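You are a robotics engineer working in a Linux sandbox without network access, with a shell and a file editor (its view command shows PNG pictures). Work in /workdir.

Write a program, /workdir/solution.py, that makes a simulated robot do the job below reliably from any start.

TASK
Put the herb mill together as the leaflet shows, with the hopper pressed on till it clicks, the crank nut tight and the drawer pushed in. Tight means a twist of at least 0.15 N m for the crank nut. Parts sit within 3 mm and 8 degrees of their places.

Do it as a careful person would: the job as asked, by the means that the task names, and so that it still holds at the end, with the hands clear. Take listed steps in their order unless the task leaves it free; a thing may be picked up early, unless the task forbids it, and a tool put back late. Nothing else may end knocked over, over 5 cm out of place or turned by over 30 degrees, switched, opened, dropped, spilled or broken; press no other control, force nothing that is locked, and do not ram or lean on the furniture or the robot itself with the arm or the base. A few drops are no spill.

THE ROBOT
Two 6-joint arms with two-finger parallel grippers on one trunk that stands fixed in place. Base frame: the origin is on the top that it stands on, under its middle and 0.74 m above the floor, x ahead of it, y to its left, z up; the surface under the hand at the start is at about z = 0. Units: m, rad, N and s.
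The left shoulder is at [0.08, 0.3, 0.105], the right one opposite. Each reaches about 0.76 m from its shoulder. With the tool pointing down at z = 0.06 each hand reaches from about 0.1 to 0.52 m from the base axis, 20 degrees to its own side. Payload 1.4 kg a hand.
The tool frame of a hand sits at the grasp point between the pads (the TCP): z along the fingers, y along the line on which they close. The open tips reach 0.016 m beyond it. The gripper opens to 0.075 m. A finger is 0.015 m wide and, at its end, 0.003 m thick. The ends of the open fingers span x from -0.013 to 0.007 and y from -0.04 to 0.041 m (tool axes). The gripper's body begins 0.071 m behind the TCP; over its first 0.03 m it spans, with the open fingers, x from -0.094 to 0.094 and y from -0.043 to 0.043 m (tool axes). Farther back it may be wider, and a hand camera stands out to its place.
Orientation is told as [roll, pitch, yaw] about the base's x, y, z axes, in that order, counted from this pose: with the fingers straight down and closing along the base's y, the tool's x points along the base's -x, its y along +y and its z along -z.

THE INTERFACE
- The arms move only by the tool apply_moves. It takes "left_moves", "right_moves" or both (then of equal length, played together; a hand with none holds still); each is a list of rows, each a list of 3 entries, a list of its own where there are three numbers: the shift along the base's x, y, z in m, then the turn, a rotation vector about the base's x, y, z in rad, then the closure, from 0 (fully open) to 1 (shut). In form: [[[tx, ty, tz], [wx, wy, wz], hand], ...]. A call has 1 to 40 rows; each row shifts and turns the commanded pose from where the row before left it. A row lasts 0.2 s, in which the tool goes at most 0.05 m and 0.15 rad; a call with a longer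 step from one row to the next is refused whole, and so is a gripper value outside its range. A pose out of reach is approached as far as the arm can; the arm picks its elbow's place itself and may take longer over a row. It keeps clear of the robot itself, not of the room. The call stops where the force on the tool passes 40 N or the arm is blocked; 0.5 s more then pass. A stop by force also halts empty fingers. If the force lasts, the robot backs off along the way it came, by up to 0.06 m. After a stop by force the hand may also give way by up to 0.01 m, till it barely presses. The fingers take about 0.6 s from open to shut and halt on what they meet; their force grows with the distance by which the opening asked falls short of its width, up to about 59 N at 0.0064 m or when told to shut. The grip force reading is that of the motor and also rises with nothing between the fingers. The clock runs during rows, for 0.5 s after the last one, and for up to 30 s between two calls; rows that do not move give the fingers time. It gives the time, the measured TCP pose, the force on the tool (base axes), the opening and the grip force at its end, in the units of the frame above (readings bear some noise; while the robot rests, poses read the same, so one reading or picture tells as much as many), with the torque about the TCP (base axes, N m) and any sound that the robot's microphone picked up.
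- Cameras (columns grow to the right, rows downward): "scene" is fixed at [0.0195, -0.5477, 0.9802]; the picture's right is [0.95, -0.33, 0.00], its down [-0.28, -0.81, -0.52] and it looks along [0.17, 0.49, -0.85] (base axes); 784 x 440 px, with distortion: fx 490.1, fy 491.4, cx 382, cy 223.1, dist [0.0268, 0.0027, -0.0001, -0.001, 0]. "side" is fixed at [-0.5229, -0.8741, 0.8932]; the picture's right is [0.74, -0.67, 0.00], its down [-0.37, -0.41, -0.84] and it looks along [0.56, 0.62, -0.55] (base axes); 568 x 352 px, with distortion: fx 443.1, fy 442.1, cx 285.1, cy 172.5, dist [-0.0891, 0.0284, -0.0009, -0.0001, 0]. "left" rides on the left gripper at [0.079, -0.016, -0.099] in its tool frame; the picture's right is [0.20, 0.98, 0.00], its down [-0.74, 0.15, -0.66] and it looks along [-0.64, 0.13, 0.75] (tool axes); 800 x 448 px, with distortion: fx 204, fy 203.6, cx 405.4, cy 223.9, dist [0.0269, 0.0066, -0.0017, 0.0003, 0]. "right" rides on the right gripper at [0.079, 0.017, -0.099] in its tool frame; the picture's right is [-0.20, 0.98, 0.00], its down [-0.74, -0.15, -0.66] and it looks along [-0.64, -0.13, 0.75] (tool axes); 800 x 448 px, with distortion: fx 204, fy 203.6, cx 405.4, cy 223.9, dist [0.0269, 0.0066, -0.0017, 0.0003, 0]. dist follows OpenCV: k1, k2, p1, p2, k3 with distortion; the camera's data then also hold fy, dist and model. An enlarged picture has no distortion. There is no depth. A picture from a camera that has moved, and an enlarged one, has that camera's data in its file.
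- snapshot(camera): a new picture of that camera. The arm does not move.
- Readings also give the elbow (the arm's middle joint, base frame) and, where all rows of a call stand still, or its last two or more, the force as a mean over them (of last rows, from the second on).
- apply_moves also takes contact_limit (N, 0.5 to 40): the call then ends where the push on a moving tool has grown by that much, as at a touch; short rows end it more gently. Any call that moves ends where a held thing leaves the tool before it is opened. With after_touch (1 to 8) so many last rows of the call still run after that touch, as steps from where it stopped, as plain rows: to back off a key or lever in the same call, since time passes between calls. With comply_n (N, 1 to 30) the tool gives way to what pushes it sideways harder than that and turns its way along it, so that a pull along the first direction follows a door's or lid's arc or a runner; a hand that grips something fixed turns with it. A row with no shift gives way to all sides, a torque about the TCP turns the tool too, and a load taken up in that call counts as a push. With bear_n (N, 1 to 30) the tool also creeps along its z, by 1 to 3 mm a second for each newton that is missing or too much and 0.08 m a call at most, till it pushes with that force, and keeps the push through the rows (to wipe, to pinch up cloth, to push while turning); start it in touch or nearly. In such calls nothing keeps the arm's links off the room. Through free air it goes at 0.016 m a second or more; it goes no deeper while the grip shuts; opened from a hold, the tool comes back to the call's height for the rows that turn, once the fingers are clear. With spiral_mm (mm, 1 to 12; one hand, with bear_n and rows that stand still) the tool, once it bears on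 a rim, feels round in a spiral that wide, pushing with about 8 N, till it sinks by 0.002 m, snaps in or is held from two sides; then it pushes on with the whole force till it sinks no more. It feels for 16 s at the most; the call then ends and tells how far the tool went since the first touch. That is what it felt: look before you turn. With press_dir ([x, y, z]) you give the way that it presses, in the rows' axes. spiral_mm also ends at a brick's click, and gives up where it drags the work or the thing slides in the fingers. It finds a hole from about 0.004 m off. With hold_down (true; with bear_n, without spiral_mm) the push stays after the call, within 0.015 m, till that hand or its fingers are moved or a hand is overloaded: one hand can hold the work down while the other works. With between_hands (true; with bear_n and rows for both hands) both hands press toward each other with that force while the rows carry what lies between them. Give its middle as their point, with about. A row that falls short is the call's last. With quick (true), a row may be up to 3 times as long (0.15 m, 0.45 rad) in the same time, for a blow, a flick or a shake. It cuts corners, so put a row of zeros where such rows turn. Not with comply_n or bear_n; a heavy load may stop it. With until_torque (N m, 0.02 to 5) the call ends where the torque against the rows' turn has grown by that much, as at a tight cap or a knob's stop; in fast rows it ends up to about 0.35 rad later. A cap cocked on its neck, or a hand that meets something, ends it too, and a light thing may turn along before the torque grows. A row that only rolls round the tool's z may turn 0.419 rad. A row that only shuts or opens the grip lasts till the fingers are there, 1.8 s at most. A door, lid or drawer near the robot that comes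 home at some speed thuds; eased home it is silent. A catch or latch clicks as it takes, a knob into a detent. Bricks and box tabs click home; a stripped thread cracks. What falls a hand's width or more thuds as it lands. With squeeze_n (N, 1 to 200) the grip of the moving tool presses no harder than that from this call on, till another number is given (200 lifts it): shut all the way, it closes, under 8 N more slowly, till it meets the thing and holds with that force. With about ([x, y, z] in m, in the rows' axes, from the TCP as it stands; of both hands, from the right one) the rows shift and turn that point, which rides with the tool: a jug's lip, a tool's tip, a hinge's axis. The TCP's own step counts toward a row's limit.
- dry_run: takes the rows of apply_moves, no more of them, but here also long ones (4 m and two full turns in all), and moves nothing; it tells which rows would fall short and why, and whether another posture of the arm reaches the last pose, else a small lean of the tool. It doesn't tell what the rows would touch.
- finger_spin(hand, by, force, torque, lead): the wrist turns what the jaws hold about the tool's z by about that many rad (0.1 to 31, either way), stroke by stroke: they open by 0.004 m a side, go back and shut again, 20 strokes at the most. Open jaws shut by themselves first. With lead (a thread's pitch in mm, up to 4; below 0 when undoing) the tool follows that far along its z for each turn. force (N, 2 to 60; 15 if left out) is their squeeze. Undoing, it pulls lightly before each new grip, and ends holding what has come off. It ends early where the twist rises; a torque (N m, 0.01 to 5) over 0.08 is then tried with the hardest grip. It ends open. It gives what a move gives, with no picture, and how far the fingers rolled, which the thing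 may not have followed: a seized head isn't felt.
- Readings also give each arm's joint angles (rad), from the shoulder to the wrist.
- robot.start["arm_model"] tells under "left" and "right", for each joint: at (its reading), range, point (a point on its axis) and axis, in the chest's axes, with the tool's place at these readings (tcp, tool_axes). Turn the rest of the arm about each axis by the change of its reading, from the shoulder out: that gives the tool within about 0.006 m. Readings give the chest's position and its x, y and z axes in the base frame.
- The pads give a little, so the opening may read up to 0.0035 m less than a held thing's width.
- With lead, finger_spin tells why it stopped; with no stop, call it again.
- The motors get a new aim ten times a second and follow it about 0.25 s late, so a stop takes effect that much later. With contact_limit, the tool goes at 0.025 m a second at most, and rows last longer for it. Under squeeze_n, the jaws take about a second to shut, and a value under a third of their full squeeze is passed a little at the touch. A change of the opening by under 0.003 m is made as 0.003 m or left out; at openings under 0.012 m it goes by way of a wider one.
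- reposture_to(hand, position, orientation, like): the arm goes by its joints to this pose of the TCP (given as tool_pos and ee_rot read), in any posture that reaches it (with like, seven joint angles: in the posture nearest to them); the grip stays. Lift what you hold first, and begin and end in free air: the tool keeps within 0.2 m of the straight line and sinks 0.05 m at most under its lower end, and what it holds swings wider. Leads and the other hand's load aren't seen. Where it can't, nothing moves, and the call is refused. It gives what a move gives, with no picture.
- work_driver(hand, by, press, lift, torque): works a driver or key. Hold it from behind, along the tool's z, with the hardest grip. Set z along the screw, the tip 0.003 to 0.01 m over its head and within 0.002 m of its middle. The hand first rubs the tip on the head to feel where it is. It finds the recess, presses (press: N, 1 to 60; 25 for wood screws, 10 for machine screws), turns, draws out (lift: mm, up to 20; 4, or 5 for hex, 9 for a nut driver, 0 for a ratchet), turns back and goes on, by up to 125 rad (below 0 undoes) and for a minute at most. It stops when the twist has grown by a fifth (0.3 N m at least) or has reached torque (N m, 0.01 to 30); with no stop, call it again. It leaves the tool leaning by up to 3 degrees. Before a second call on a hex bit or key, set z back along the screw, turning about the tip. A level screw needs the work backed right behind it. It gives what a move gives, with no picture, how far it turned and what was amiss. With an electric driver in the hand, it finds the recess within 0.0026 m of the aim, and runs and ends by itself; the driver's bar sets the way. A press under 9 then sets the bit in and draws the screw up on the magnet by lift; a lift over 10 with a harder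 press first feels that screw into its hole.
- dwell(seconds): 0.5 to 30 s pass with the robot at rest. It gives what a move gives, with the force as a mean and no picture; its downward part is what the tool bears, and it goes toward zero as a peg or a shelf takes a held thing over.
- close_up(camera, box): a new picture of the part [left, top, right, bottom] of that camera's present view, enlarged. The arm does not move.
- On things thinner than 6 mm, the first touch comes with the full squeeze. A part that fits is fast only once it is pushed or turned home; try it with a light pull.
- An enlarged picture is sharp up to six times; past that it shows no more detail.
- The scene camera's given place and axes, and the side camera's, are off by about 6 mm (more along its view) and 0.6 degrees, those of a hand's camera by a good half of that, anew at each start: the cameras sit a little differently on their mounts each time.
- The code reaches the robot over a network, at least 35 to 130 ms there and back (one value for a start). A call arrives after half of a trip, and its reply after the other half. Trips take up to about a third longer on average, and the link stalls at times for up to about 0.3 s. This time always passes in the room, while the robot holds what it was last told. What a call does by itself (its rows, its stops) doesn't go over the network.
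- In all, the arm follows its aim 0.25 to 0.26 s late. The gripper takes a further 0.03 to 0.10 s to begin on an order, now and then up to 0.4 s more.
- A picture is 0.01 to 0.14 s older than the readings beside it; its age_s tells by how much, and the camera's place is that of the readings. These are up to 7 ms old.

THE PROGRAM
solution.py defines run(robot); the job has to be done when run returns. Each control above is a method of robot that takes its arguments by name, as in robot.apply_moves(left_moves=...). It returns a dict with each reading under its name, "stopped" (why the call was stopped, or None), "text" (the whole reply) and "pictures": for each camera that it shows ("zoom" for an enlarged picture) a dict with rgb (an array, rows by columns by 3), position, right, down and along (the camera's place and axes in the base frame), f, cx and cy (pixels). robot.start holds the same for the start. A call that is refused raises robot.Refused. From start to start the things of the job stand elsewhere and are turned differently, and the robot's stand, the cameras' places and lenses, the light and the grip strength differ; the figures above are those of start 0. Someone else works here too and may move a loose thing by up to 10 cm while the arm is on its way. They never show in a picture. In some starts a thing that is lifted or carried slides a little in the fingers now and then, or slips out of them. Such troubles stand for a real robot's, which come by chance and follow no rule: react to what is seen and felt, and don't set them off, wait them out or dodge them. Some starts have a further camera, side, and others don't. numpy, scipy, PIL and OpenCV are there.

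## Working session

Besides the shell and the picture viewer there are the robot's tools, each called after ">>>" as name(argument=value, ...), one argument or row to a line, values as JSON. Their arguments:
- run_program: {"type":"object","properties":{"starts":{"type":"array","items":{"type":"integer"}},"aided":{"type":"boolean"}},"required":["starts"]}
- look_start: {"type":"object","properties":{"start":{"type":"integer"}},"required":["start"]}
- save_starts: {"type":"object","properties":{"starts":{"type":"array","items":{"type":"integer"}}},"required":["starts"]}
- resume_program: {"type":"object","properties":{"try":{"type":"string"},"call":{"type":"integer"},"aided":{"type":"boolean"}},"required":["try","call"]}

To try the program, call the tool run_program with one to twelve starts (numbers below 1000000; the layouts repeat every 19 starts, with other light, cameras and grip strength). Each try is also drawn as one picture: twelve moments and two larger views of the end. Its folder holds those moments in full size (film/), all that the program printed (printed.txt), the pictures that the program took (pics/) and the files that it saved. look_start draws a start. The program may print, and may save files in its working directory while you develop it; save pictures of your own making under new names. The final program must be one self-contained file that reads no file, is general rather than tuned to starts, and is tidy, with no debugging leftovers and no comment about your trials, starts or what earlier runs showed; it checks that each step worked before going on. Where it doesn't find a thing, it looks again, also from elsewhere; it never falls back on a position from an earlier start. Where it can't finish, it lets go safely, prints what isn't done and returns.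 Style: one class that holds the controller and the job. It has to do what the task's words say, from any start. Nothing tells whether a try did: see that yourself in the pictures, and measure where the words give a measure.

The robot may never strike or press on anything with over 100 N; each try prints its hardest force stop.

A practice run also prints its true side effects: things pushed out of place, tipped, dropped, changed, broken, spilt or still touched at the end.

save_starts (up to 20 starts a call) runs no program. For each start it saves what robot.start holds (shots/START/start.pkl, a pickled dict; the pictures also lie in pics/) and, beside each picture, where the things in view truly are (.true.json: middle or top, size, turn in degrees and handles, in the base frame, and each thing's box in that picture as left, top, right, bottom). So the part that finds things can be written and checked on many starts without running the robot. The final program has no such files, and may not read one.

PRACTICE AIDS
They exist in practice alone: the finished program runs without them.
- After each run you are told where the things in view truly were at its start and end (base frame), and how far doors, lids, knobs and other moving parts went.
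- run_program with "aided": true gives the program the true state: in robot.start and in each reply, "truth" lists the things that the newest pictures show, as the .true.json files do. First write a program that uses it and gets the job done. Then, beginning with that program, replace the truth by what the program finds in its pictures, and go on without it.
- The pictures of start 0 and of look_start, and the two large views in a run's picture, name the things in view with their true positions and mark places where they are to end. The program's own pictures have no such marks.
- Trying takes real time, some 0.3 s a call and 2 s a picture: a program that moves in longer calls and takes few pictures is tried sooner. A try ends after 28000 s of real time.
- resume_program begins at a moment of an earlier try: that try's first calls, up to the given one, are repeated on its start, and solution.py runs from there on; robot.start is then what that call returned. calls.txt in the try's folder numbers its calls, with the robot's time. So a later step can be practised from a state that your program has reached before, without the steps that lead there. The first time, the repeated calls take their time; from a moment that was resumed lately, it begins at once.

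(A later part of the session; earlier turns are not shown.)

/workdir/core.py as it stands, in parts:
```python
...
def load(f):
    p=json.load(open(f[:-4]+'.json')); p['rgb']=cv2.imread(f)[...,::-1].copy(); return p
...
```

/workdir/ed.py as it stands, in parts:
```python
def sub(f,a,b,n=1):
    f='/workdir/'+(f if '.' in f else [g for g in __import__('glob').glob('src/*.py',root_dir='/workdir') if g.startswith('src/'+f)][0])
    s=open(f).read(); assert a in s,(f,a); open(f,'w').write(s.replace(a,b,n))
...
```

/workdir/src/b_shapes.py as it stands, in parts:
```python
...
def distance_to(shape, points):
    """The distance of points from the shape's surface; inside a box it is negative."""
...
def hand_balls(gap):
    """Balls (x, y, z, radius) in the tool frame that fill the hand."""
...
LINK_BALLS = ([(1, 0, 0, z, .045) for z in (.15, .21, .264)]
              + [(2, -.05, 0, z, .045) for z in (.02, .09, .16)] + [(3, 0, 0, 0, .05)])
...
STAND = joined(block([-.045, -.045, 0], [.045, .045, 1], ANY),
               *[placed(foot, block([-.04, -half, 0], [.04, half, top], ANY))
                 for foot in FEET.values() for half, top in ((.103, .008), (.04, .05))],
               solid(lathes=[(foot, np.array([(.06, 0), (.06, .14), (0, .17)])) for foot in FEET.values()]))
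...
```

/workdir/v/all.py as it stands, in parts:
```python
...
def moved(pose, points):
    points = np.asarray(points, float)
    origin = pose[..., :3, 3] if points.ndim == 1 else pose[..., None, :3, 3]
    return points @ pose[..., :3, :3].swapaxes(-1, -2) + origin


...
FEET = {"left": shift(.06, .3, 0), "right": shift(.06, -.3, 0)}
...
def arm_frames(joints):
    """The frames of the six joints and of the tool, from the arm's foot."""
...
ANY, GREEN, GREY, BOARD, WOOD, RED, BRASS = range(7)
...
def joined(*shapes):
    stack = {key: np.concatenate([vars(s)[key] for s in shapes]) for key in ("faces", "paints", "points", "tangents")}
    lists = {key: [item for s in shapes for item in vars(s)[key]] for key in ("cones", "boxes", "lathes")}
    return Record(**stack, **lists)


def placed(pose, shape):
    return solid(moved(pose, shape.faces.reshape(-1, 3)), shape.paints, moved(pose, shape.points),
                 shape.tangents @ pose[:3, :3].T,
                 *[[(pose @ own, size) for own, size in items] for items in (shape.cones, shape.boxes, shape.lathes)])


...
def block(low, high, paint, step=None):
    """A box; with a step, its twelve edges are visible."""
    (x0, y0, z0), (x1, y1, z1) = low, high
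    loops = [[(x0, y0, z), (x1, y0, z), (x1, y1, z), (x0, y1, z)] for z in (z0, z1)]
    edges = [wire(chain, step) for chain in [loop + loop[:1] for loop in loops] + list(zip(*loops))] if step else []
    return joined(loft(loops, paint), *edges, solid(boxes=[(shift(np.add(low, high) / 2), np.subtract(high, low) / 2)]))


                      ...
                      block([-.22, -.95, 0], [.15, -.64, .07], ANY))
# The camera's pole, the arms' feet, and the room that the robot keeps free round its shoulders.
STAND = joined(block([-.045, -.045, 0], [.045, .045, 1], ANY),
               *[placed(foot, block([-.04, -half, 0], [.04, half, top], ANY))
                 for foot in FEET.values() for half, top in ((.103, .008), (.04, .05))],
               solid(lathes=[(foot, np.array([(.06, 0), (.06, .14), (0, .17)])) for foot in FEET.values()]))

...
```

View /workdir/runs/051_start121/film/09_424s.png

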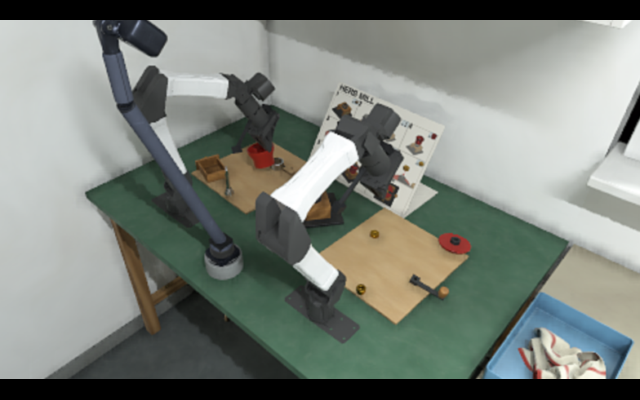

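```bash
cd /workdir; cat > t_tmp.py <<'E'
import pickle, numpy as np
from core import *
np.set_printoptions(precision=0, suppress=True, linewidth=200)
m = pickle.load(open('runs/051_start121/moves.pkl','rb'))
for k,mv in enumerate(m):
    side, r0, a0, s0, r1, a1, s1, e, opt = mv
    T = FEET[side] @ arm_frames(r1)[-1]
    if side=='right' and np.linalg.norm(T[:2,3]-[.127,-.098])<.015:
        print(k, T[:3,3]*1000, 'z', T[:3,2]*100, 'x', T[:3,0]*100, r1*100)
        fr = [FEET[side] @ f for f in arm_frames(r1)]
        loc = hand_balls(.003)
        C = np.vstack([moved(fr[-1], loc[:,:3])] + [moved(fr[j], [c]) for j,*c,_ in LINK_BALLS])
        R = np.r_[loc[:,3],[b[-1] for b in LINK_BALLS]]
        d = distance_to(STAND, C) - R
        for i in np.argsort(d)[:4]: print('   stand', i, len(loc), C[i]*1000, R[i]*1000, d[i]*1000)
        d = C[:,2]-R
        for i in np.argsort(d)[:4]: print('   ground', i, C[i]*1000, R[i]*1000, d[i]*1000)
print(LINK_BALLS)
E
python3 t_tmp.py; grep -n "def hand_balls" -A22 src/b_shapes.py; grep -n "PALM" -B1 -A6 src/b_shapes.py | head -60
```

```text
89 [117. -93.  66.] z [ 56.  34. -75.] x [65. 38. 66.] [ 202.  -40.  267.   79.   71. -169.]
   stand 71 80 [ 47. -94. 127.] 18.0 30.916575276435246
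   stand 80 80 [  77. -335.  243.] 45.0 37.828324583536116
   stand 68 80 [  31. -103.  110.] 18.0 40.399823730362314
   stand 64 80 [  33. -183.   75.] 18.0 41.68583857262273
   ground 54 [  37. -160.   60.] 12.0 47.545177490528516
   ground 58 [  19. -130.   60.] 12.0 47.862033529326
   ground 0 [121. -93.  53.] 1.2428571428571429 51.94777186772462
   ground 3 [119. -88.  53.] 1.2428571428571429 51.9974342019688
90 [117. -92.  62.] z [ 57.  33. -76.] x [65. 38. 65.] [ 202.  -37.  267.   77.   71. -168.]
   stand 71 80 [ 47. -92. 122.] 18.0 29.153748410003534
   stand 80 80 [  75. -331.  245.] 45.0 37.506832960056244
   stand 68 80 [  31. -102.  105.] 18.0 38.683593693011595
   stand 64 80 [  33. -182.   72.] 18.0 43.067680763968
   ground 58 [  19. -129.   55.] 12.0 43.44674778062579
   ground 54 [  37. -159.   56.] 12.0 43.579003213730054
   ground 3 [119. -88.  49.] 1.2428571428571429 47.55455173556111
   ground 0 [122. -93.  49.] 1.2428571428571429 47.57528075038235
91 [115. -90.  62.] z [ 56.  33. -76.] x [65. 40. 65.] [ 202.  -37.  267.   77.   71. -169.]
   stand 71 80 [ 46. -90. 122.] 18.0 27.105219772874516
   stand 68 80 [  30. -100.  106.] 18.0 37.04203094905159
   stand 80 80 [  75. -330.  245.] 45.0 37.466344834886925
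   stand 64 80 [  32. -181.   73.] 18.0 44.53225179252822
   ground 58 [  18. -128.   56.] 12.0 44.13904472146753
   ground 54 [  36. -158.   57.] 12.0 44.510949104244496
   ground 3 [117. -86.  49.] 1.2428571428571429 47.81890341427896
   ground 0 [120. -90.  49.] 1.2428571428571429 47.87719373386523
123 [ 135. -110.   86.] z [-25.   3. -97.] x [-46. -89.   9.] [102.   2. 201. 123. -23.  -7.]
   stand 80 80 [  72. -281.  255.] 45.0 43.066080078177386
   stand 77 80 [ 123. -188.  197.] 33.0 55.6933185430304
   stand 73 80 [129. -91. 176.] 18.0 78.1201805786991
   stand 70 80 [141. -69. 174.] 18.0 80.73659386620493
   ground 3 [ 137. -106.   73.] 1.2428571428571429 72.078154054282
   ground 4 [ 135. -111.   74.] 1.2428571428571429 72.60378326240219
   ground 5 [ 132. -116.   74.] 1.2428571428571429 73.1294124705224
   ground 0 [ 133. -103.   75.] 1.2428571428571429 73.35537411903186
[(1, 0, 0, 0.15, 0.045), (1, 0, 0, 0.21, 0.045), (1, 0, 0, 0.264, 0.045), (2, -0.05, 0, 0.02, 0.045), (2, -0.05, 0, 0.09, 0.045), (2, -0.05, 0, 0.16, 0.045), (3, 0, 0, 0, 0.05)]
138:def hand_balls(gap):
139-    """Balls (x, y, z, radius) in the tool frame that fill the hand."""
140-    balls = []
141-    for z in (.012, .008, .002, -.005, -.013, -.023, -.035, -.049, -.063):
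142-        edge, inner, outer = (np.interp(-z, -FINGER[:, 0], FINGER[:, i]) for i in (1, 2, 3))
143-        radius = (outer - inner) / 2
144-        balls += [(x, side * (gap / 2 + inner + radius), z, radius) for side in (1, -1)
145-                  for x in np.linspace(edge + radius, FINGER_BACK - radius, 3 if z > -.015 else 4)]
146-    balls += [(x, y, -.085, .018) for x in (-.083, -.058, -.031, -.006) for y in (-.035, 0, .035)]
147-    balls += [(-.044, 0, -.11, .036), (-.044, 0, -.14, .036), (-.044, 0, -.175, .048)]
148-    balls += [(.085, 0, -.106, .033), (.05, 0, -.113, .018), (.015, 0, -.119, .016)]
149-    return np.array(balls)
150-
151-
152-def ball_faces(centres, radii):
153-    """Rough skins for balls."""
154-    corners = np.stack(every(*[(-1.25, 1.25)] * 3), -1)[:, :, None] * np.eye(3)
155-    return (centres[:, None, None] + radii[:, None, None, None] * corners).reshape(-1, 3, 3)
156-
157-
158-# Balls that fill the links: the joint whose frame they are in, then x, y, z and radius.
159-LINK_BALLS = ([(1, 0, 0, z, .045) for z in (.15, .21, .264)]
160-              + [(2, -.05, 0, z, .045) for z in (.02, .09, .16)] + [(3, 0, 0, 0, .05)])
123-FINGER_TIP, FINGER_BACK = FINGER[0, 0], .007
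124:PALM = block([-.097, -.049, -.097], [.008, .049, -.073], ANY)
125-
126-
127-def finger_shapes(gap):
128-    fingers = []
129-    for side in (1, -1):
130-        loops = np.array([[(x, side * (gap / 2 + y), z) for x, y in
```

```bash
cd /workdir; sed -n 1,60p core.py; cat runs/051_start121/pics/041_scene.json | head -30
```

```text
import glob,os,json,pickle,time,sys
exec(compile(''.join(open(f).read() for f in sorted(glob.glob('/workdir/src/*.py'))),'/workdir/v/all.py','exec'))
open('/workdir/v/all.py','w').write(''.join(open(f).read() for f in sorted(glob.glob('/workdir/src/*.py'))))
np.set_printoptions(precision=4,suppress=True,linewidth=170)
def load(f):
    p=json.load(open(f[:-4]+'.json')); p['rgb']=cv2.imread(f)[...,::-1].copy(); return p
def camT(p):
    T=shift(p['position']); T[:3,:3]=Rotation.from_matrix(np.array([p['right'],p['down'],p['along']]).T).as_matrix(); return T
def runpics(run):
    d=sorted(glob.glob('/workdir/runs/'+run+'*'))[0]
    return sorted([f for f in glob.glob(f'{d}/pics/*.png') if not os.path.basename(f).startswith('000')],key=lambda f:int(os.path.basename(f).split('_')[0]))
def grid(ims,cols,name='v/a.png',w=None):
    if w: ims=[cv2.resize(i,(w,int(w*.56)),interpolation=cv2.INTER_AREA) for i in ims]
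    ims=list(ims)
    while len(ims)%cols: ims.append(ims[0]*0)
    cv2.imwrite(name,np.vstack([np.hstack(ims[i:i+cols]) for i in range(0,len(ims),cols)]))
def truth(k):
    out=[]
    for f in glob.glob(f'/workdir/shots/{k%19}/pics/000_*.true.json'):
        for t in json.load(open(f))['things']:
            if not any(t['name']==o['name'] and t['centre']==o['centre'] for o in out): out.append(t)
    return out
def drawfit(v,fits,text=''):
    im=v.rgb[...,::-1].copy()
    for fit in fits:
        if fit is None: continue
        for u in pixels(v,moved(fit.pose,fit.marks.points)): cv2.circle(im,tuple(int(round(a*16)) for a in np.clip(u,-99,9999)),18,(255,255,0) if fit.score>.3 else (255,0,255),-1,cv2.LINE_AA,4)
    cv2.putText(im,text,(4,24),0,.8,(0,255,255),2); return im
NOCOVER=np.zeros((0,3,3))
{"position": [-0.5406, -0.8004, 0.9812], "right": [0.674, -0.7388, 0.0], "down": [-0.4586, -0.4184, -0.784], "along": [0.5792, 0.5284, -0.6208], "f": 598.4, "cx": 382.0, "cy": 223.1, "fy": 600.0, "dist": [0.0268, 0.0027, -0.0001, -0.001, 0], "model": "radial", "age_s": 0.036}
```

View /workdir/runs/051_start121/pics/041_scene.png

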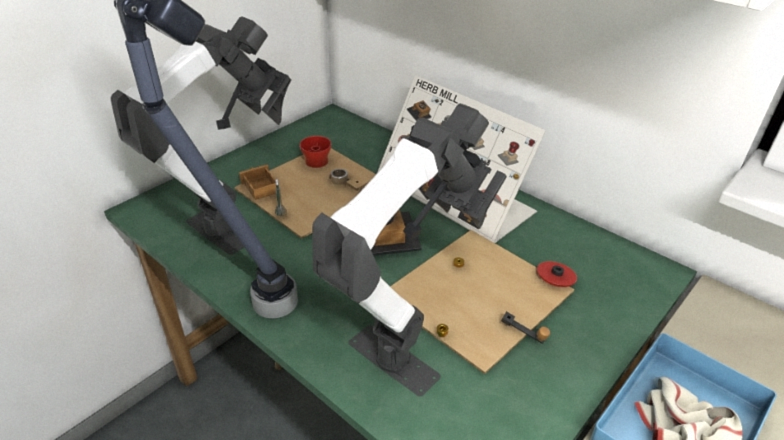

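```bash
cd /workdir; cat > t_tmp.py <<'E'
import pickle, numpy as np, glob
from core import *
np.set_printoptions(precision=0, suppress=True, linewidth=200)
out=[]
loc = hand_balls(.02)
for f in sorted(glob.glob('runs/0[345]*/moves.pkl')):
    try: m = pickle.load(open(f,'rb'))
    except Exception: continue
    for k,mv in enumerate(m):
        side, r0, a0, s0, r1, a1, s1, e, opt = mv[:9]
        T = FEET[side] @ arm_frames(r1)[-1]
        C = moved(T, loc[:,:3]); R=loc[:,3]
        sel = (C[:,0]-R<.06)&(np.abs(C[:,1])<.24)
        if sel.any():
            i = np.flatnonzero(sel)[np.argmin((C[:,2]-R)[sel])]
            out.append(((C[i,2]-R[i])*1000, f[5:18], k, side, C[i]*1000, e*1000))
out.sort(key=lambda o:o[0])
for o in out[:25]: print('%.0f'%o[0], *o[1:])
E
python3 t_tmp.py; grep -l "robot's body" runs/*/log.txt
```

```text
28 050_start123/ 91 left [ 66. 142.  61.] [ 3.  1. -2.  1.  1.  2.]
28 048_start104/ 116 left [ 68. 140.  61.] [-1. -8.  0.  3.  1. -5.]
29 045_start62/m 116 right [  31. -108.   41.] [-1.  1. -1.  3.  2. -1.]
29 048_start104/ 117 left [ 68. 138.  62.] [-2. -6. -0.  3. -1.  8.]
29 045_start66/m 94 left [ 67. 140.  62.] [ 5.  1.  2. -2.  3.  0.]
30 048_start104/ 115 left [ 67. 138.  63.] [ 8. -7.  8. -4.  6.  4.]
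31 045_start62/m 115 right [  29. -108.   43.] [-1. -1.  3.  2.  4. -0.]
32 045_start66/m 93 left [ 65. 142.  65.] [ 4.  4.  0. -5.  0.  3.]
32 050_start123/ 90 left [ 65. 143.  65.] [-1.  5. -0. -3. -1. -2.]
32 048_start104/ 114 left [ 66. 139.  65.] [ 1. -4.  3.  2. -0.  2.]
37 050_start121/ 113 left [ 90. 169.  70.] [ 5.  4. -3.  1. -3.  0.]
41 051_start121/ 84 right [  74. -159.   74.] [-0. 12. -3.  6. 10.  2.]
41 045_start62/m 114 right [  24. -110.   53.] [ 7.  0.  3.  6. -1.  9.]
42 045_start66/m 92 left [ 57. 146.  75.] [-11.   5.  -7.  -0. -11.  -6.]
42 051_start121/ 70 right [  80. -160.   75.] [ 9. -6. 12.  6. 14. 18.]
42 050_start123/ 89 left [ 56. 145.  75.] [-1.  0. -1. -0. -5.  2.]
42 048_start104/ 113 left [ 60. 144.  75.] [-16.   9.  -5.  10.  -9. -15.]
43 051_start121/ 90 right [  15. -122.   55.] [ -13.   43.   56. -126.   22.   11.]
44 045_start62/m 113 right [  23. -109.   56.] [-3.  8.  8.  0. -9. -2.]
44 051_start121/ 91 right [  14. -121.   56.] [ -12.   73.   86. -182.   27.   29.]
47 051_start121/ 89 right [  42. -168.   59.] [-13. -12. -11.   4.  13.   3.]
54 045_start62/m 117 right [  31. -109.   66.] [  3. -19.  -1.   3.   4.   2.]
55 048_start100/ 170 left [ 35. 105.  88.] [ 0. -1. -0. -3. -4. -7.]
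55 048_start100/ 171 left [ 35. 102.  88.] [-2.  4. -2. -3. -3. -2.]
57 050_start121/ 112 left [ 85. 180.  90.] [-2.  2.  5.  2.  7. -0.]
runs/016_start0/log.txt
runs/051_start121/log.txt
```

```bash
cd /workdir; cat > t_tmp.py <<'E'
import pickle, numpy as np, glob
from core import *
np.set_printoptions(precision=0, suppress=True, linewidth=200)
out=[]
loc = hand_balls(.02)
BOX = joined(*[placed(foot, block([-.04,-.103,0],[.04,.103,.05],ANY)) for foot in FEET.values()])
for f in sorted(glob.glob('runs/0[1345]*/moves.pkl')):
    try: m = pickle.load(open(f,'rb'))
    except Exception: continue
    for k,mv in enumerate(m):
        try: side, r0, a0, s0, r1, a1, s1, e, opt = mv[:9]
        except Exception: continue
        T = FEET[side] @ arm_frames(r1)[-1]
        C = moved(T, loc[:,:3]); R=loc[:,3]
        d = distance_to(BOX, C)-R; i=d.argmin()
        out.append((d[i]*1000, f[5:18], k, side, C[i]*1000, e*1000))
out.sort(key=lambda o:o[0])
for o in out[:25]: print('%.0f'%o[0], *o[1:])
E
python3 t_tmp.py; grep -h -B3 "robot's body" runs/016_start0/log.txt | cut -c1-250
```

```text
-6 050_start124/ 168 right [  80. -417.   73.] [-2.  9. -3. -2. -3. -5.]
-5 050_start124/ 167 right [  80. -417.   74.] [-3. 10. -5.  8.  1. -9.]
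-3 051_start121/ 73 right [ 116. -172.   51.] [ 1. -1. -2.  9.  1. 12.]
-3 051_start121/ 87 right [ 111. -169.   51.] [-5. -5. -1. -7. -3. -9.]
-3 051_start121/ 86 right [ 109. -169.   53.] [-2. -1. -3.  2. -6. -0.]
-3 051_start121/ 72 right [ 114. -171.   54.] [ -2. -11.  10. -15.  -2.  -8.]
-1 051_start121/ 71 right [ 101. -167.   59.] [ -9. -27.  13. -27.  -6. -32.]
1 050_start121/ 113 left [ 90. 169.  70.] [ 5.  4. -3.  1. -3.  0.]
1 051_start121/ 85 right [  97. -164.   60.] [-13.  -8.   6. -17.  -5. -23.]
3 050_start121/ 114 left [ 97. 162.  60.] [-8. -3.  1. -5.  0. -4.]
4 050_start122/ 133 right [ 105. -430.   75.] [-2.  4. -2.  4. -0. -2.]
4 047_start84/m 156 right [ 103. -430.   76.] [ 4.  2. -2.  1.  0.  3.]
5 050_start121/ 115 left [ 96. 160.  58.] [ 0.  4. -0. -6.  2. -4.]
6 048_start104/ 178 left [ 110. -178.   82.] [-0. -8.  9. -3. -2.  0.]
6 051_start122/ 59 right [  95. -178.   84.] [ 4. -4. -6. 18. -3. -1.]
6 051_start121/ 88 right [ 108. -174.   81.] [  3.  -0.  -4. -15.  17.   3.]
6 050_start124/ 166 right [  74. -419.   86.] [ 1.  3.  0.  7. -1. -6.]
7 051_start122/ 58 right [ 107. -158.   54.] [ 2.  5.  4. -3.  7.  2.]
7 051_start122/ 57 right [ 104. -159.   62.] [ -5.  -4.   3. -10.  -9.  -4.]
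7 048_start104/ 179 left [ 111. -178.   83.] [-1. -3.  1.  4.  0. -0.]
7 050_start122/ 132 right [ 103. -430.   79.] [-6.  9.  0. -0. -4. -6.]
7 047_start84/m 155 right [ 103. -430.   80.] [-0.  8.  0. -0. -2.  3.]
8 048_start104/ 177 left [ 110. -178.   85.] [-0. -1.  7. -2. -7.  1.]
8 051_start121/ 90 right [  33. -182.   72.] [ -13.   43.   56. -126.   22.   11.]
9 051_start121/ 74 right [ 116. -173.   80.] [ 3.  2. -8. 14. 12.  9.]
 108    0.0 PLAN spindle 0.999892683511948 left tilt 30.000000000000004
 110  200.3 REPLY ["left hand out of reach, approached as far as the arm can: row 13 (row 13: the arm would meet the robot's body; short by 0.007 m and 0.017 rad)"]
```

```bash
cd /workdir; cp -r src src_051; cat t_plan2.py; cat mock.py | head -60; cat ed.py; cat build.py; cat exp/full.py; nproc
```

```text
from t_plan import *
for k in map(int,sys.argv[1:]):
    b=world(k); t0=time.time(); out=''
    rs=[(a,b.drawer_rating(b.pose('base')@turn(Z,a))) for a in SHORT_ANGLES[:13]]
    a=next((a for a,r in rs if r>GOOD_RATING),0); out+='yaw %d r0 %.2f turn %d |'%(np.degrees(heading(b.pose('base'))),rs[0][1],np.degrees(a)); b.put('base',b.pose('base')@turn(Z,a),np.eye(6)*1e-8)
    for n in list(PARTS)[1:]:
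        s=''
        try:
          for _ in range(4):
            skew,(side,tool,lay)=next(((k,p) for k in SKEWS if (p:=b.plan(n,k))),(0,[None]*3)); assert side; s+=' skew%.1f'%skew if skew else ''; g=inverse(b.pose(n))@tool; s+=' %s%.0f'%(side[0],np.degrees(np.arccos(-tool[2,2])))
            if lay is None: break
            lay=lay[0]; s+='>(%.2f,%.2f)z%+.0f'%(*lay[0][:2,3],lay[0][2,2]); b.put(n,lay[0],np.eye(6)*1e-8)
        except AssertionError as e: s+=' FAIL'
        out+=n[:3]+s+'|'; b.put(n,b.pose('base')@b.seats(n)[0],np.eye(6)*1e-8,'base')
    print(k,out,'%.0fs'%(time.time()-t0),flush=True)
from core import *
NAME={'base':'mill base','ring':'ring burr','spindle':'burr spindle','hopper':'mill hopper','bush':'bearing bush','lid':'hopper lid','crank':'mill crank','nut':'crank nut','drawer':'mill drawer'}
MID={'base':(0,-.013,.035),'ring':(0,0,.012),'spindle':(0,0,.0565),'hopper':(0,0,.03),'bush':(0,0,.0094),'lid':(0,0,.0105),'crank':(.0375,0,.017),'nut':(0,0,.007),'drawer':(0,0,.0187)}
def true_bench(k):
    b=[t for t in truth(k) if t['name']=='parts board']; c=np.mean([t['centre'] for t in b],0)
    return shift(c[0],c[1],0)@turn(Z,np.radians(b[0]['yaw']+90))
def true_pose(t,n,B=None):
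    R=turn(Z,np.radians(t.get('yaw',0))); tilt=np.radians(t.get('tilt',0))
    if tilt>1: R=R@turn(Y,tilt)
    elif tilt and B is not None:
        p=moved(inverse(B),t['centre']); e=np.array([p[0],abs(p[1])-.29])/BOARD_HALF
        d=np.array([np.sign(e[0]),0,0]) if abs(e[0])>abs(e[1]) else np.array([0,np.sign(e[1])*np.sign(p[1]),0])
        R=nudged(R,np.r_[0,0,0,np.cross(UP,d)*tilt])
    return shift(t['centre'])@R@shift(-np.array(MID[n]))
class Mock:
    class Refused(Exception): pass
    def __init__(s,k):
        s.start=pickle.load(open(f'/workdir/shots/{k%19}/start.pkl','rb')); s.q={h:MillBuilder.joints_read(h,s.start) for h in SIDES}
        s.cmd={h:arm_frames(s.q[h])[-1] for h in SIDES}; s.gap={h:.075 for h in SIDES}; s.n=0; s.t=0; s.width={h:0 for h in SIDES}
    def reply(s):
        r={'stopped':None,'text':'','t':s.t}
        for h in SIDES:
            T=FEET[h]@arm_frames(s.q[h])[-1]@inverse(FINGERS_DOWN); r[h+'_tool_pos']=T[:3,3]; r[h+'_ee_rot']=Rotation.from_matrix(T[:3,:3]).as_euler('xyz'); r[h+'_finger_gap']=s.gap[h]; r[h+'_ft_force']=[0,0,0]
        return r
    def apply_moves(s,**a):
        s.n+=1
        for h in SIDES:
            for p,w,g in a.get(h+'_moves',[]):
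                assert norm(p)<=.05 and norm(w)<=.15 and 0<=g<=1,(p,w,g)
                s.cmd[h]=nudged(s.cmd[h],np.r_[p,w]); c=arm_joints(s.cmd[h]); s.q[h]=np.clip(s.q[h],c-LAG,c+LAG); s.gap[h]=max(s.width[h],.075*(1-g)); s.t+=.2
                if joint_room(c)<-.02: print('   LIMIT',h,c)
        s.t+=.6; return s.reply()
    def reposture_to(s,hand,position,orientation):
        s.cmd[hand]=inverse(FEET[hand])@pose_from(position,Rotation.from_euler('xyz',orientation).as_matrix())@FINGERS_DOWN; return s.reply()
    def snapshot(s,camera): s.n+=1; return {'pictures':s.start['pictures']}
    def close_up(s,camera,box): s.n+=1; return {'pictures':{'zoom':s.start['pictures'][camera]}}
def restore(pat):
    f=sorted(glob.glob('/workdir/runs/'+pat))[-1]; k=int(f.split('start')[1].split('/')[0].split('_')[0]); b=MillBuilder(Mock(k)); fresh=b.things
    b.__dict__.update(pickle.load(open(f,'rb')))
    for n,t in b.things.items():
        if n in PARTS and t.shape: t.shape=PARTS[n].shape
        if n in SIDES:
            for key,v in vars(fresh[n]).items(): t.__dict__.setdefault(key,v)
            b.robot.q[n]=t.reading.copy(); b.robot.cmd[n]=arm_frames(t.aim)[-1]; b.robot.gap[n]=t.gap
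    return b
def sub(f,a,b,n=1):
    f='/workdir/'+(f if '.' in f else [g for g in __import__('glob').glob('src/*.py',root_dir='/workdir') if g.startswith('src/'+f)][0])
    s=open(f).read(); assert a in s,(f,a); open(f,'w').write(s.replace(a,b,n))
def between(f,a,b,new):
    f='/workdir/'+(f if '.' in f else [g for g in __import__('glob').glob('src/*.py',root_dir='/workdir') if g.startswith('src/'+f)][0])
    s=open(f).read(); i=s.index(a); j=s.index(b,i) if b else len(s); open(f,'w').write(s[:i]+new+s[j:])
import sys,glob
src=''.join(open(f).read() for f in sorted(glob.glob('/workdir/src/*.py')))
if len(sys.argv)>1:
    src+=open('/workdir/dev_tail.py').read()+'\n'+open(sys.argv[1]).read()
open('/workdir/solution.py','w').write(src); compile(src,'solution.py','exec'); print(len(src.split('\n')),'lines')
def run(robot):
    b = Dev(robot)
    try: b.build()
    finally: b.finish()
2
```

```bash
cd /workdir; sed -n 1,115p src/i_handling.py
```

```text
    # ------------------------------------------------------------ choosing grips

    def rate_paths(self, side, paths, obstacles, gap, margin=.02):
        """Rates paths of tool poses, stacked along the first axis, by the room in the joints and round the arm.

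        The last pose of a path is where the arm travels to and from, so it should have a margin.
        """
        joints = self.joints_for(side, np.array(paths))
        strain = joints[0] ** 2 @ [0, 0, 0, 0, .15, .05] + .4 * (1 + paths[0][..., Z, Z])
        rating = np.clip((joint_room(joints).min(0) - .03) / .25, 0, 1) / (1 + strain)
        room = np.ones(rating.shape)
        for k, step in enumerate(joints):
            if (good := rating * room > 0).any():
                clearance = self.clearance(side, step[good], obstacles, gap, margin=margin * (k == len(joints) - 1))
                room[good] = np.clip(clearance, 0, room[good])
        return rating * room

    def reach_ratings(self, side, name, tools):
        """Rates tool poses for taking a part up or setting it down."""
        return self.rate_paths(side, [tools, shift(LIFT * UP) @ tools, tools @ APPROACH],
                               self.obstacles(name), PARTS[name].width + OPENING)

    def pick_ratings(self, side, name, pose, holds, skew=0.):
        """For each of the grips on a part at a pose, its rating and the tool's pose, which may be turned askew."""
        part = PARTS[name]
        tools = pose @ part.likes[:, None] @ holds
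        tools = swivelled(tools, moved(tools, PAD * UP), skew)
        rating = self.reach_ratings(side, name, tools)
        good = rating > 0
        rating[good] *= self.rate_paths(side, [tools[good], tools[good] @ APPROACH], [(pose, part.shape)],
                                        part.width + OPENING, 0) > .05
        return best_of(rating, tools)

    def seats(self, name):
        """The poses in the base's frame in which a part is rightly seated."""
        if name != "crank":
            return PARTS[name].seat @ PARTS[name].likes
        shank = heading(inverse(self.pose("base")) @ self.pose("spindle"))
        return PARTS[name].seat @ turn(Z, shank + np.arange(4) * PI / 2)

    def seat_ratings(self, side, name, holds, base=None, obstacles=None):
        """For each of the grips, the rating of seating a part with it, and the tool's pose in the seat."""
        part, base = PARTS[name], self.pose("base") if base is None else base
        tools, last, hover = (base @ shift(part.way * height) @ self.seats(name)[:, None] @ holds
                              for height in (0, max(.002, part.release), part.gates[0][0] + HOVER))
        return best_of(self.rate_paths(side, [last, hover, last @ APPROACH], obstacles or self.obstacles(name),
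                                       part.width + OPENING / 2), tools)

    def free_spots(self, name):
        """Level places for a part, those first that are roomy and well within the hands' reach."""
        x, y = every(np.arange(-.24, .12, .02), np.arange(-.44, .45, .02))
        around = moved(turn(Z, np.arange(16) * PI / 8), [PARTS[name].size + .012, 0, 0])
        heights = ground_height(np.c_[x, y, 0 * x] + around[:, None])
        spots = moved(self.pose("bench"), np.c_[x, y, heights[0]][np.ptp(heights, axis=0) == 0])
        others = self.obstacles(name, "bench") + [(self.pose("bench"), SURROUNDINGS)]
        room = np.min([distance_to(shape, moved(inverse(pose), spots)) for pose, shape in others], 0) - PARTS[name].size
        reaches = cdist(spots, [foot[:3, 3] for foot in FEET.values()])
        rating = np.minimum(room, .09) - 3 * ((reaches.min(1) - .32) ** 2 + np.maximum(0, reaches.max(1) - .42) ** 2)
        rating[room < .025] = -np.inf
        while rating.max() > -np.inf:
            yield (spot := spots[rating.argmax()])
            rating[norm(spots - spot, axis=1) < .09] = -np.inf

    def layings(self, name, spot):
        """The ways to lay a part on a spot: each pose that it comes to rest in, with those to let it go in."""
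        part = PARTS[name]
        for rest in part.rests:
            drops = np.array([grounded(part.shape, turn(Y, lean) @ rest) for lean in {0, part.leeway, -part.leeway}])
            for frame in shift(spot) @ turn(Z, np.arange(12) * PI / 6):
                yield frame @ rest, frame @ drops

    def plan(self, name, skew):
        """The hand and the tool's pose to pick a part with, and where to lay it down if it can't go straight on.

        Where no single laying lets it be seated afterwards, one that turns it more upright will do.
        """
        part, pose = PARTS[name], self.pose(name)
        picks = {side: self.pick_ratings(side, name, pose, part.grips, skew) for side in SIDES}
        if not any(ratings.any() for ratings, _ in picks.values()):
            return None
        seating = {side: self.seat_ratings(side, name, part.grips)[0] * part.firm for side in SIDES}
        best = (0, None, None, None)

        def offer(side, ratings, tools, goal):
            return max(best, (ratings.max(), side, tools[ratings.argmax()], goal), key=lambda choice: choice[0])

        for side in SIDES:
            best = offer(side, picks[side][0] * seating[side], picks[side][1], None)
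        for spot in islice(self.free_spots(name), 8):
            if best[0] > FAIR_RATING * (1 if best[3] is None else .3):
                break
            for rest, drops in self.layings(name, spot):
                onward = max([.02 * (rest[Z, Z] - pose[Z, Z] - .5)]
                             + [(self.pick_ratings(side, name, rest, part.grips[ratings > 0])[0] * ratings[ratings > 0]).max()
                                for side, ratings in seating.items() if ratings.any()])
                for side, (ratings, tools) in picks.items():
                    for drop in drops if ratings.any() and .5 * onward > best[0] else ():
                        laying = self.pick_ratings(side, name, drop, part.grips[ratings > 0])[0]
                        best = offer(side, .5 * onward * laying * ratings[ratings > 0], tools[ratings > 0], [(rest, [drop])])
        return best[1:] if best[0] > POOR_RATING else None

    # ------------------------------------------------------------ picking and letting go

    def pick(self, side, name, tool, skew):
        """Takes a part with the tool at about that pose, and lifts it. A skew grip swivels it into line."""
        self.reach_to(side, name, inverse(self.pose(name)) @ tool, PARTS[name].width + OPENING)
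        self.fingers(side, 0)
        pose = swivelled(self.pose(name), moved(self.pose(side), PAD * UP), skew)
        self.put(name, pose, spread(*[.001] * 3, *[.03] * 3) * (1 + 10 * abs(skew)), side)
        if not self.withdraw(side, name):
            self.line(side, shift(LIFT * UP) @ self.pose(side), pace=.4)
        self.check_hold(side, name)

    def withdraw(self, side, name):
```

```bash
cd /workdir; cat t_plan.py | head -30; (python3 t_plan2.py $(seq 0 18) > v/before.txt 2>&1 &) ; sleep 8; python3 - <<'E'
from ed import *
sub('b','''               *[placed(foot, block([-.04, -half, 0], [.04, half, top], ANY))
                 for foot in FEET.values() for half, top in ((.103, .008), (.04, .05))],
''','''               *[placed(foot, block([-.04, -.103, 0], [.04, .103, .05], ANY)) for foot in FEET.values()],
''')
sub('b',"# The camera's pole, the arms' feet, and the room that the robot keeps free round its shoulders.","# The camera's pole, and the room to keep free over the arms' foot plates and round their shoulders.")
E
python3 t_plan2.py $(seq 0 18) > v/after.txt 2>&1; sleep 10; diff <(sed 's/ [0-9]*s$//' v/before.txt) <(sed 's/ [0-9]*s$//' v/after.txt); wc -l v/before.txt v/after.txt; grep -c FAIL v/before.txt v/after.txt
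```

```text
from mock import *
def world(k):
    b=MillBuilder(Mock(k)); B=true_bench(k); tr={t['name']:t for t in truth(k)}
    b.put('bench',B,np.eye(6)*1e-8,shape=BENCH)
    for n in PARTS: b.put(n,true_pose(tr[NAME[n]],n,B),np.eye(6)*1e-8,shape=PARTS[n].shape)
    return b
def tiltof(n,i): g=PARTS[n].grips[i]; return np.degrees(np.arctan2(-g[2,0],-g[2,2]))
if __name__=='__main__':
  for k in map(int,sys.argv[1:]):
    b=world(k); t0=time.time(); out=''
    for n in list(PARTS)[1:-1]:
        s=''
        for side in SIDES:
            p=b.pick_ratings(side,n,b.pose(n))[0]; q=b.seat_ratings(side,n)[0]; r=p*q; i=r.argmax()
            s+=' %s%.2f@%.0f'%(side[0],r[i],tiltof(n,i)) if r[i]>0 else ' %s(%.1f,%.1f)'%(side[0],p.max(),q.max())
        out+=n[:3]+s+'|'; b.put(n,b.seats(n)[0],np.eye(6)*1e-8,'base')
    print(k,out,'%.0fs'%(time.time()-t0))
4c4
< 3 yaw 2 r0 0.89 turn 0 |rin l15|spi l15|hop l30|bus l38|lid l29|cra l23|nut l38|dra l12>(0.26,-0.06)z+1 r30|
---
> 3 yaw 2 r0 0.89 turn 0 |rin l15|spi l15|hop l30|bus l38|lid l28|cra l23|nut l38|dra l12>(0.26,-0.06)z+1 r30|
  19 v/before.txt
  19 v/after.txt
  38 total
v/before.txt:0
v/after.txt:0
```

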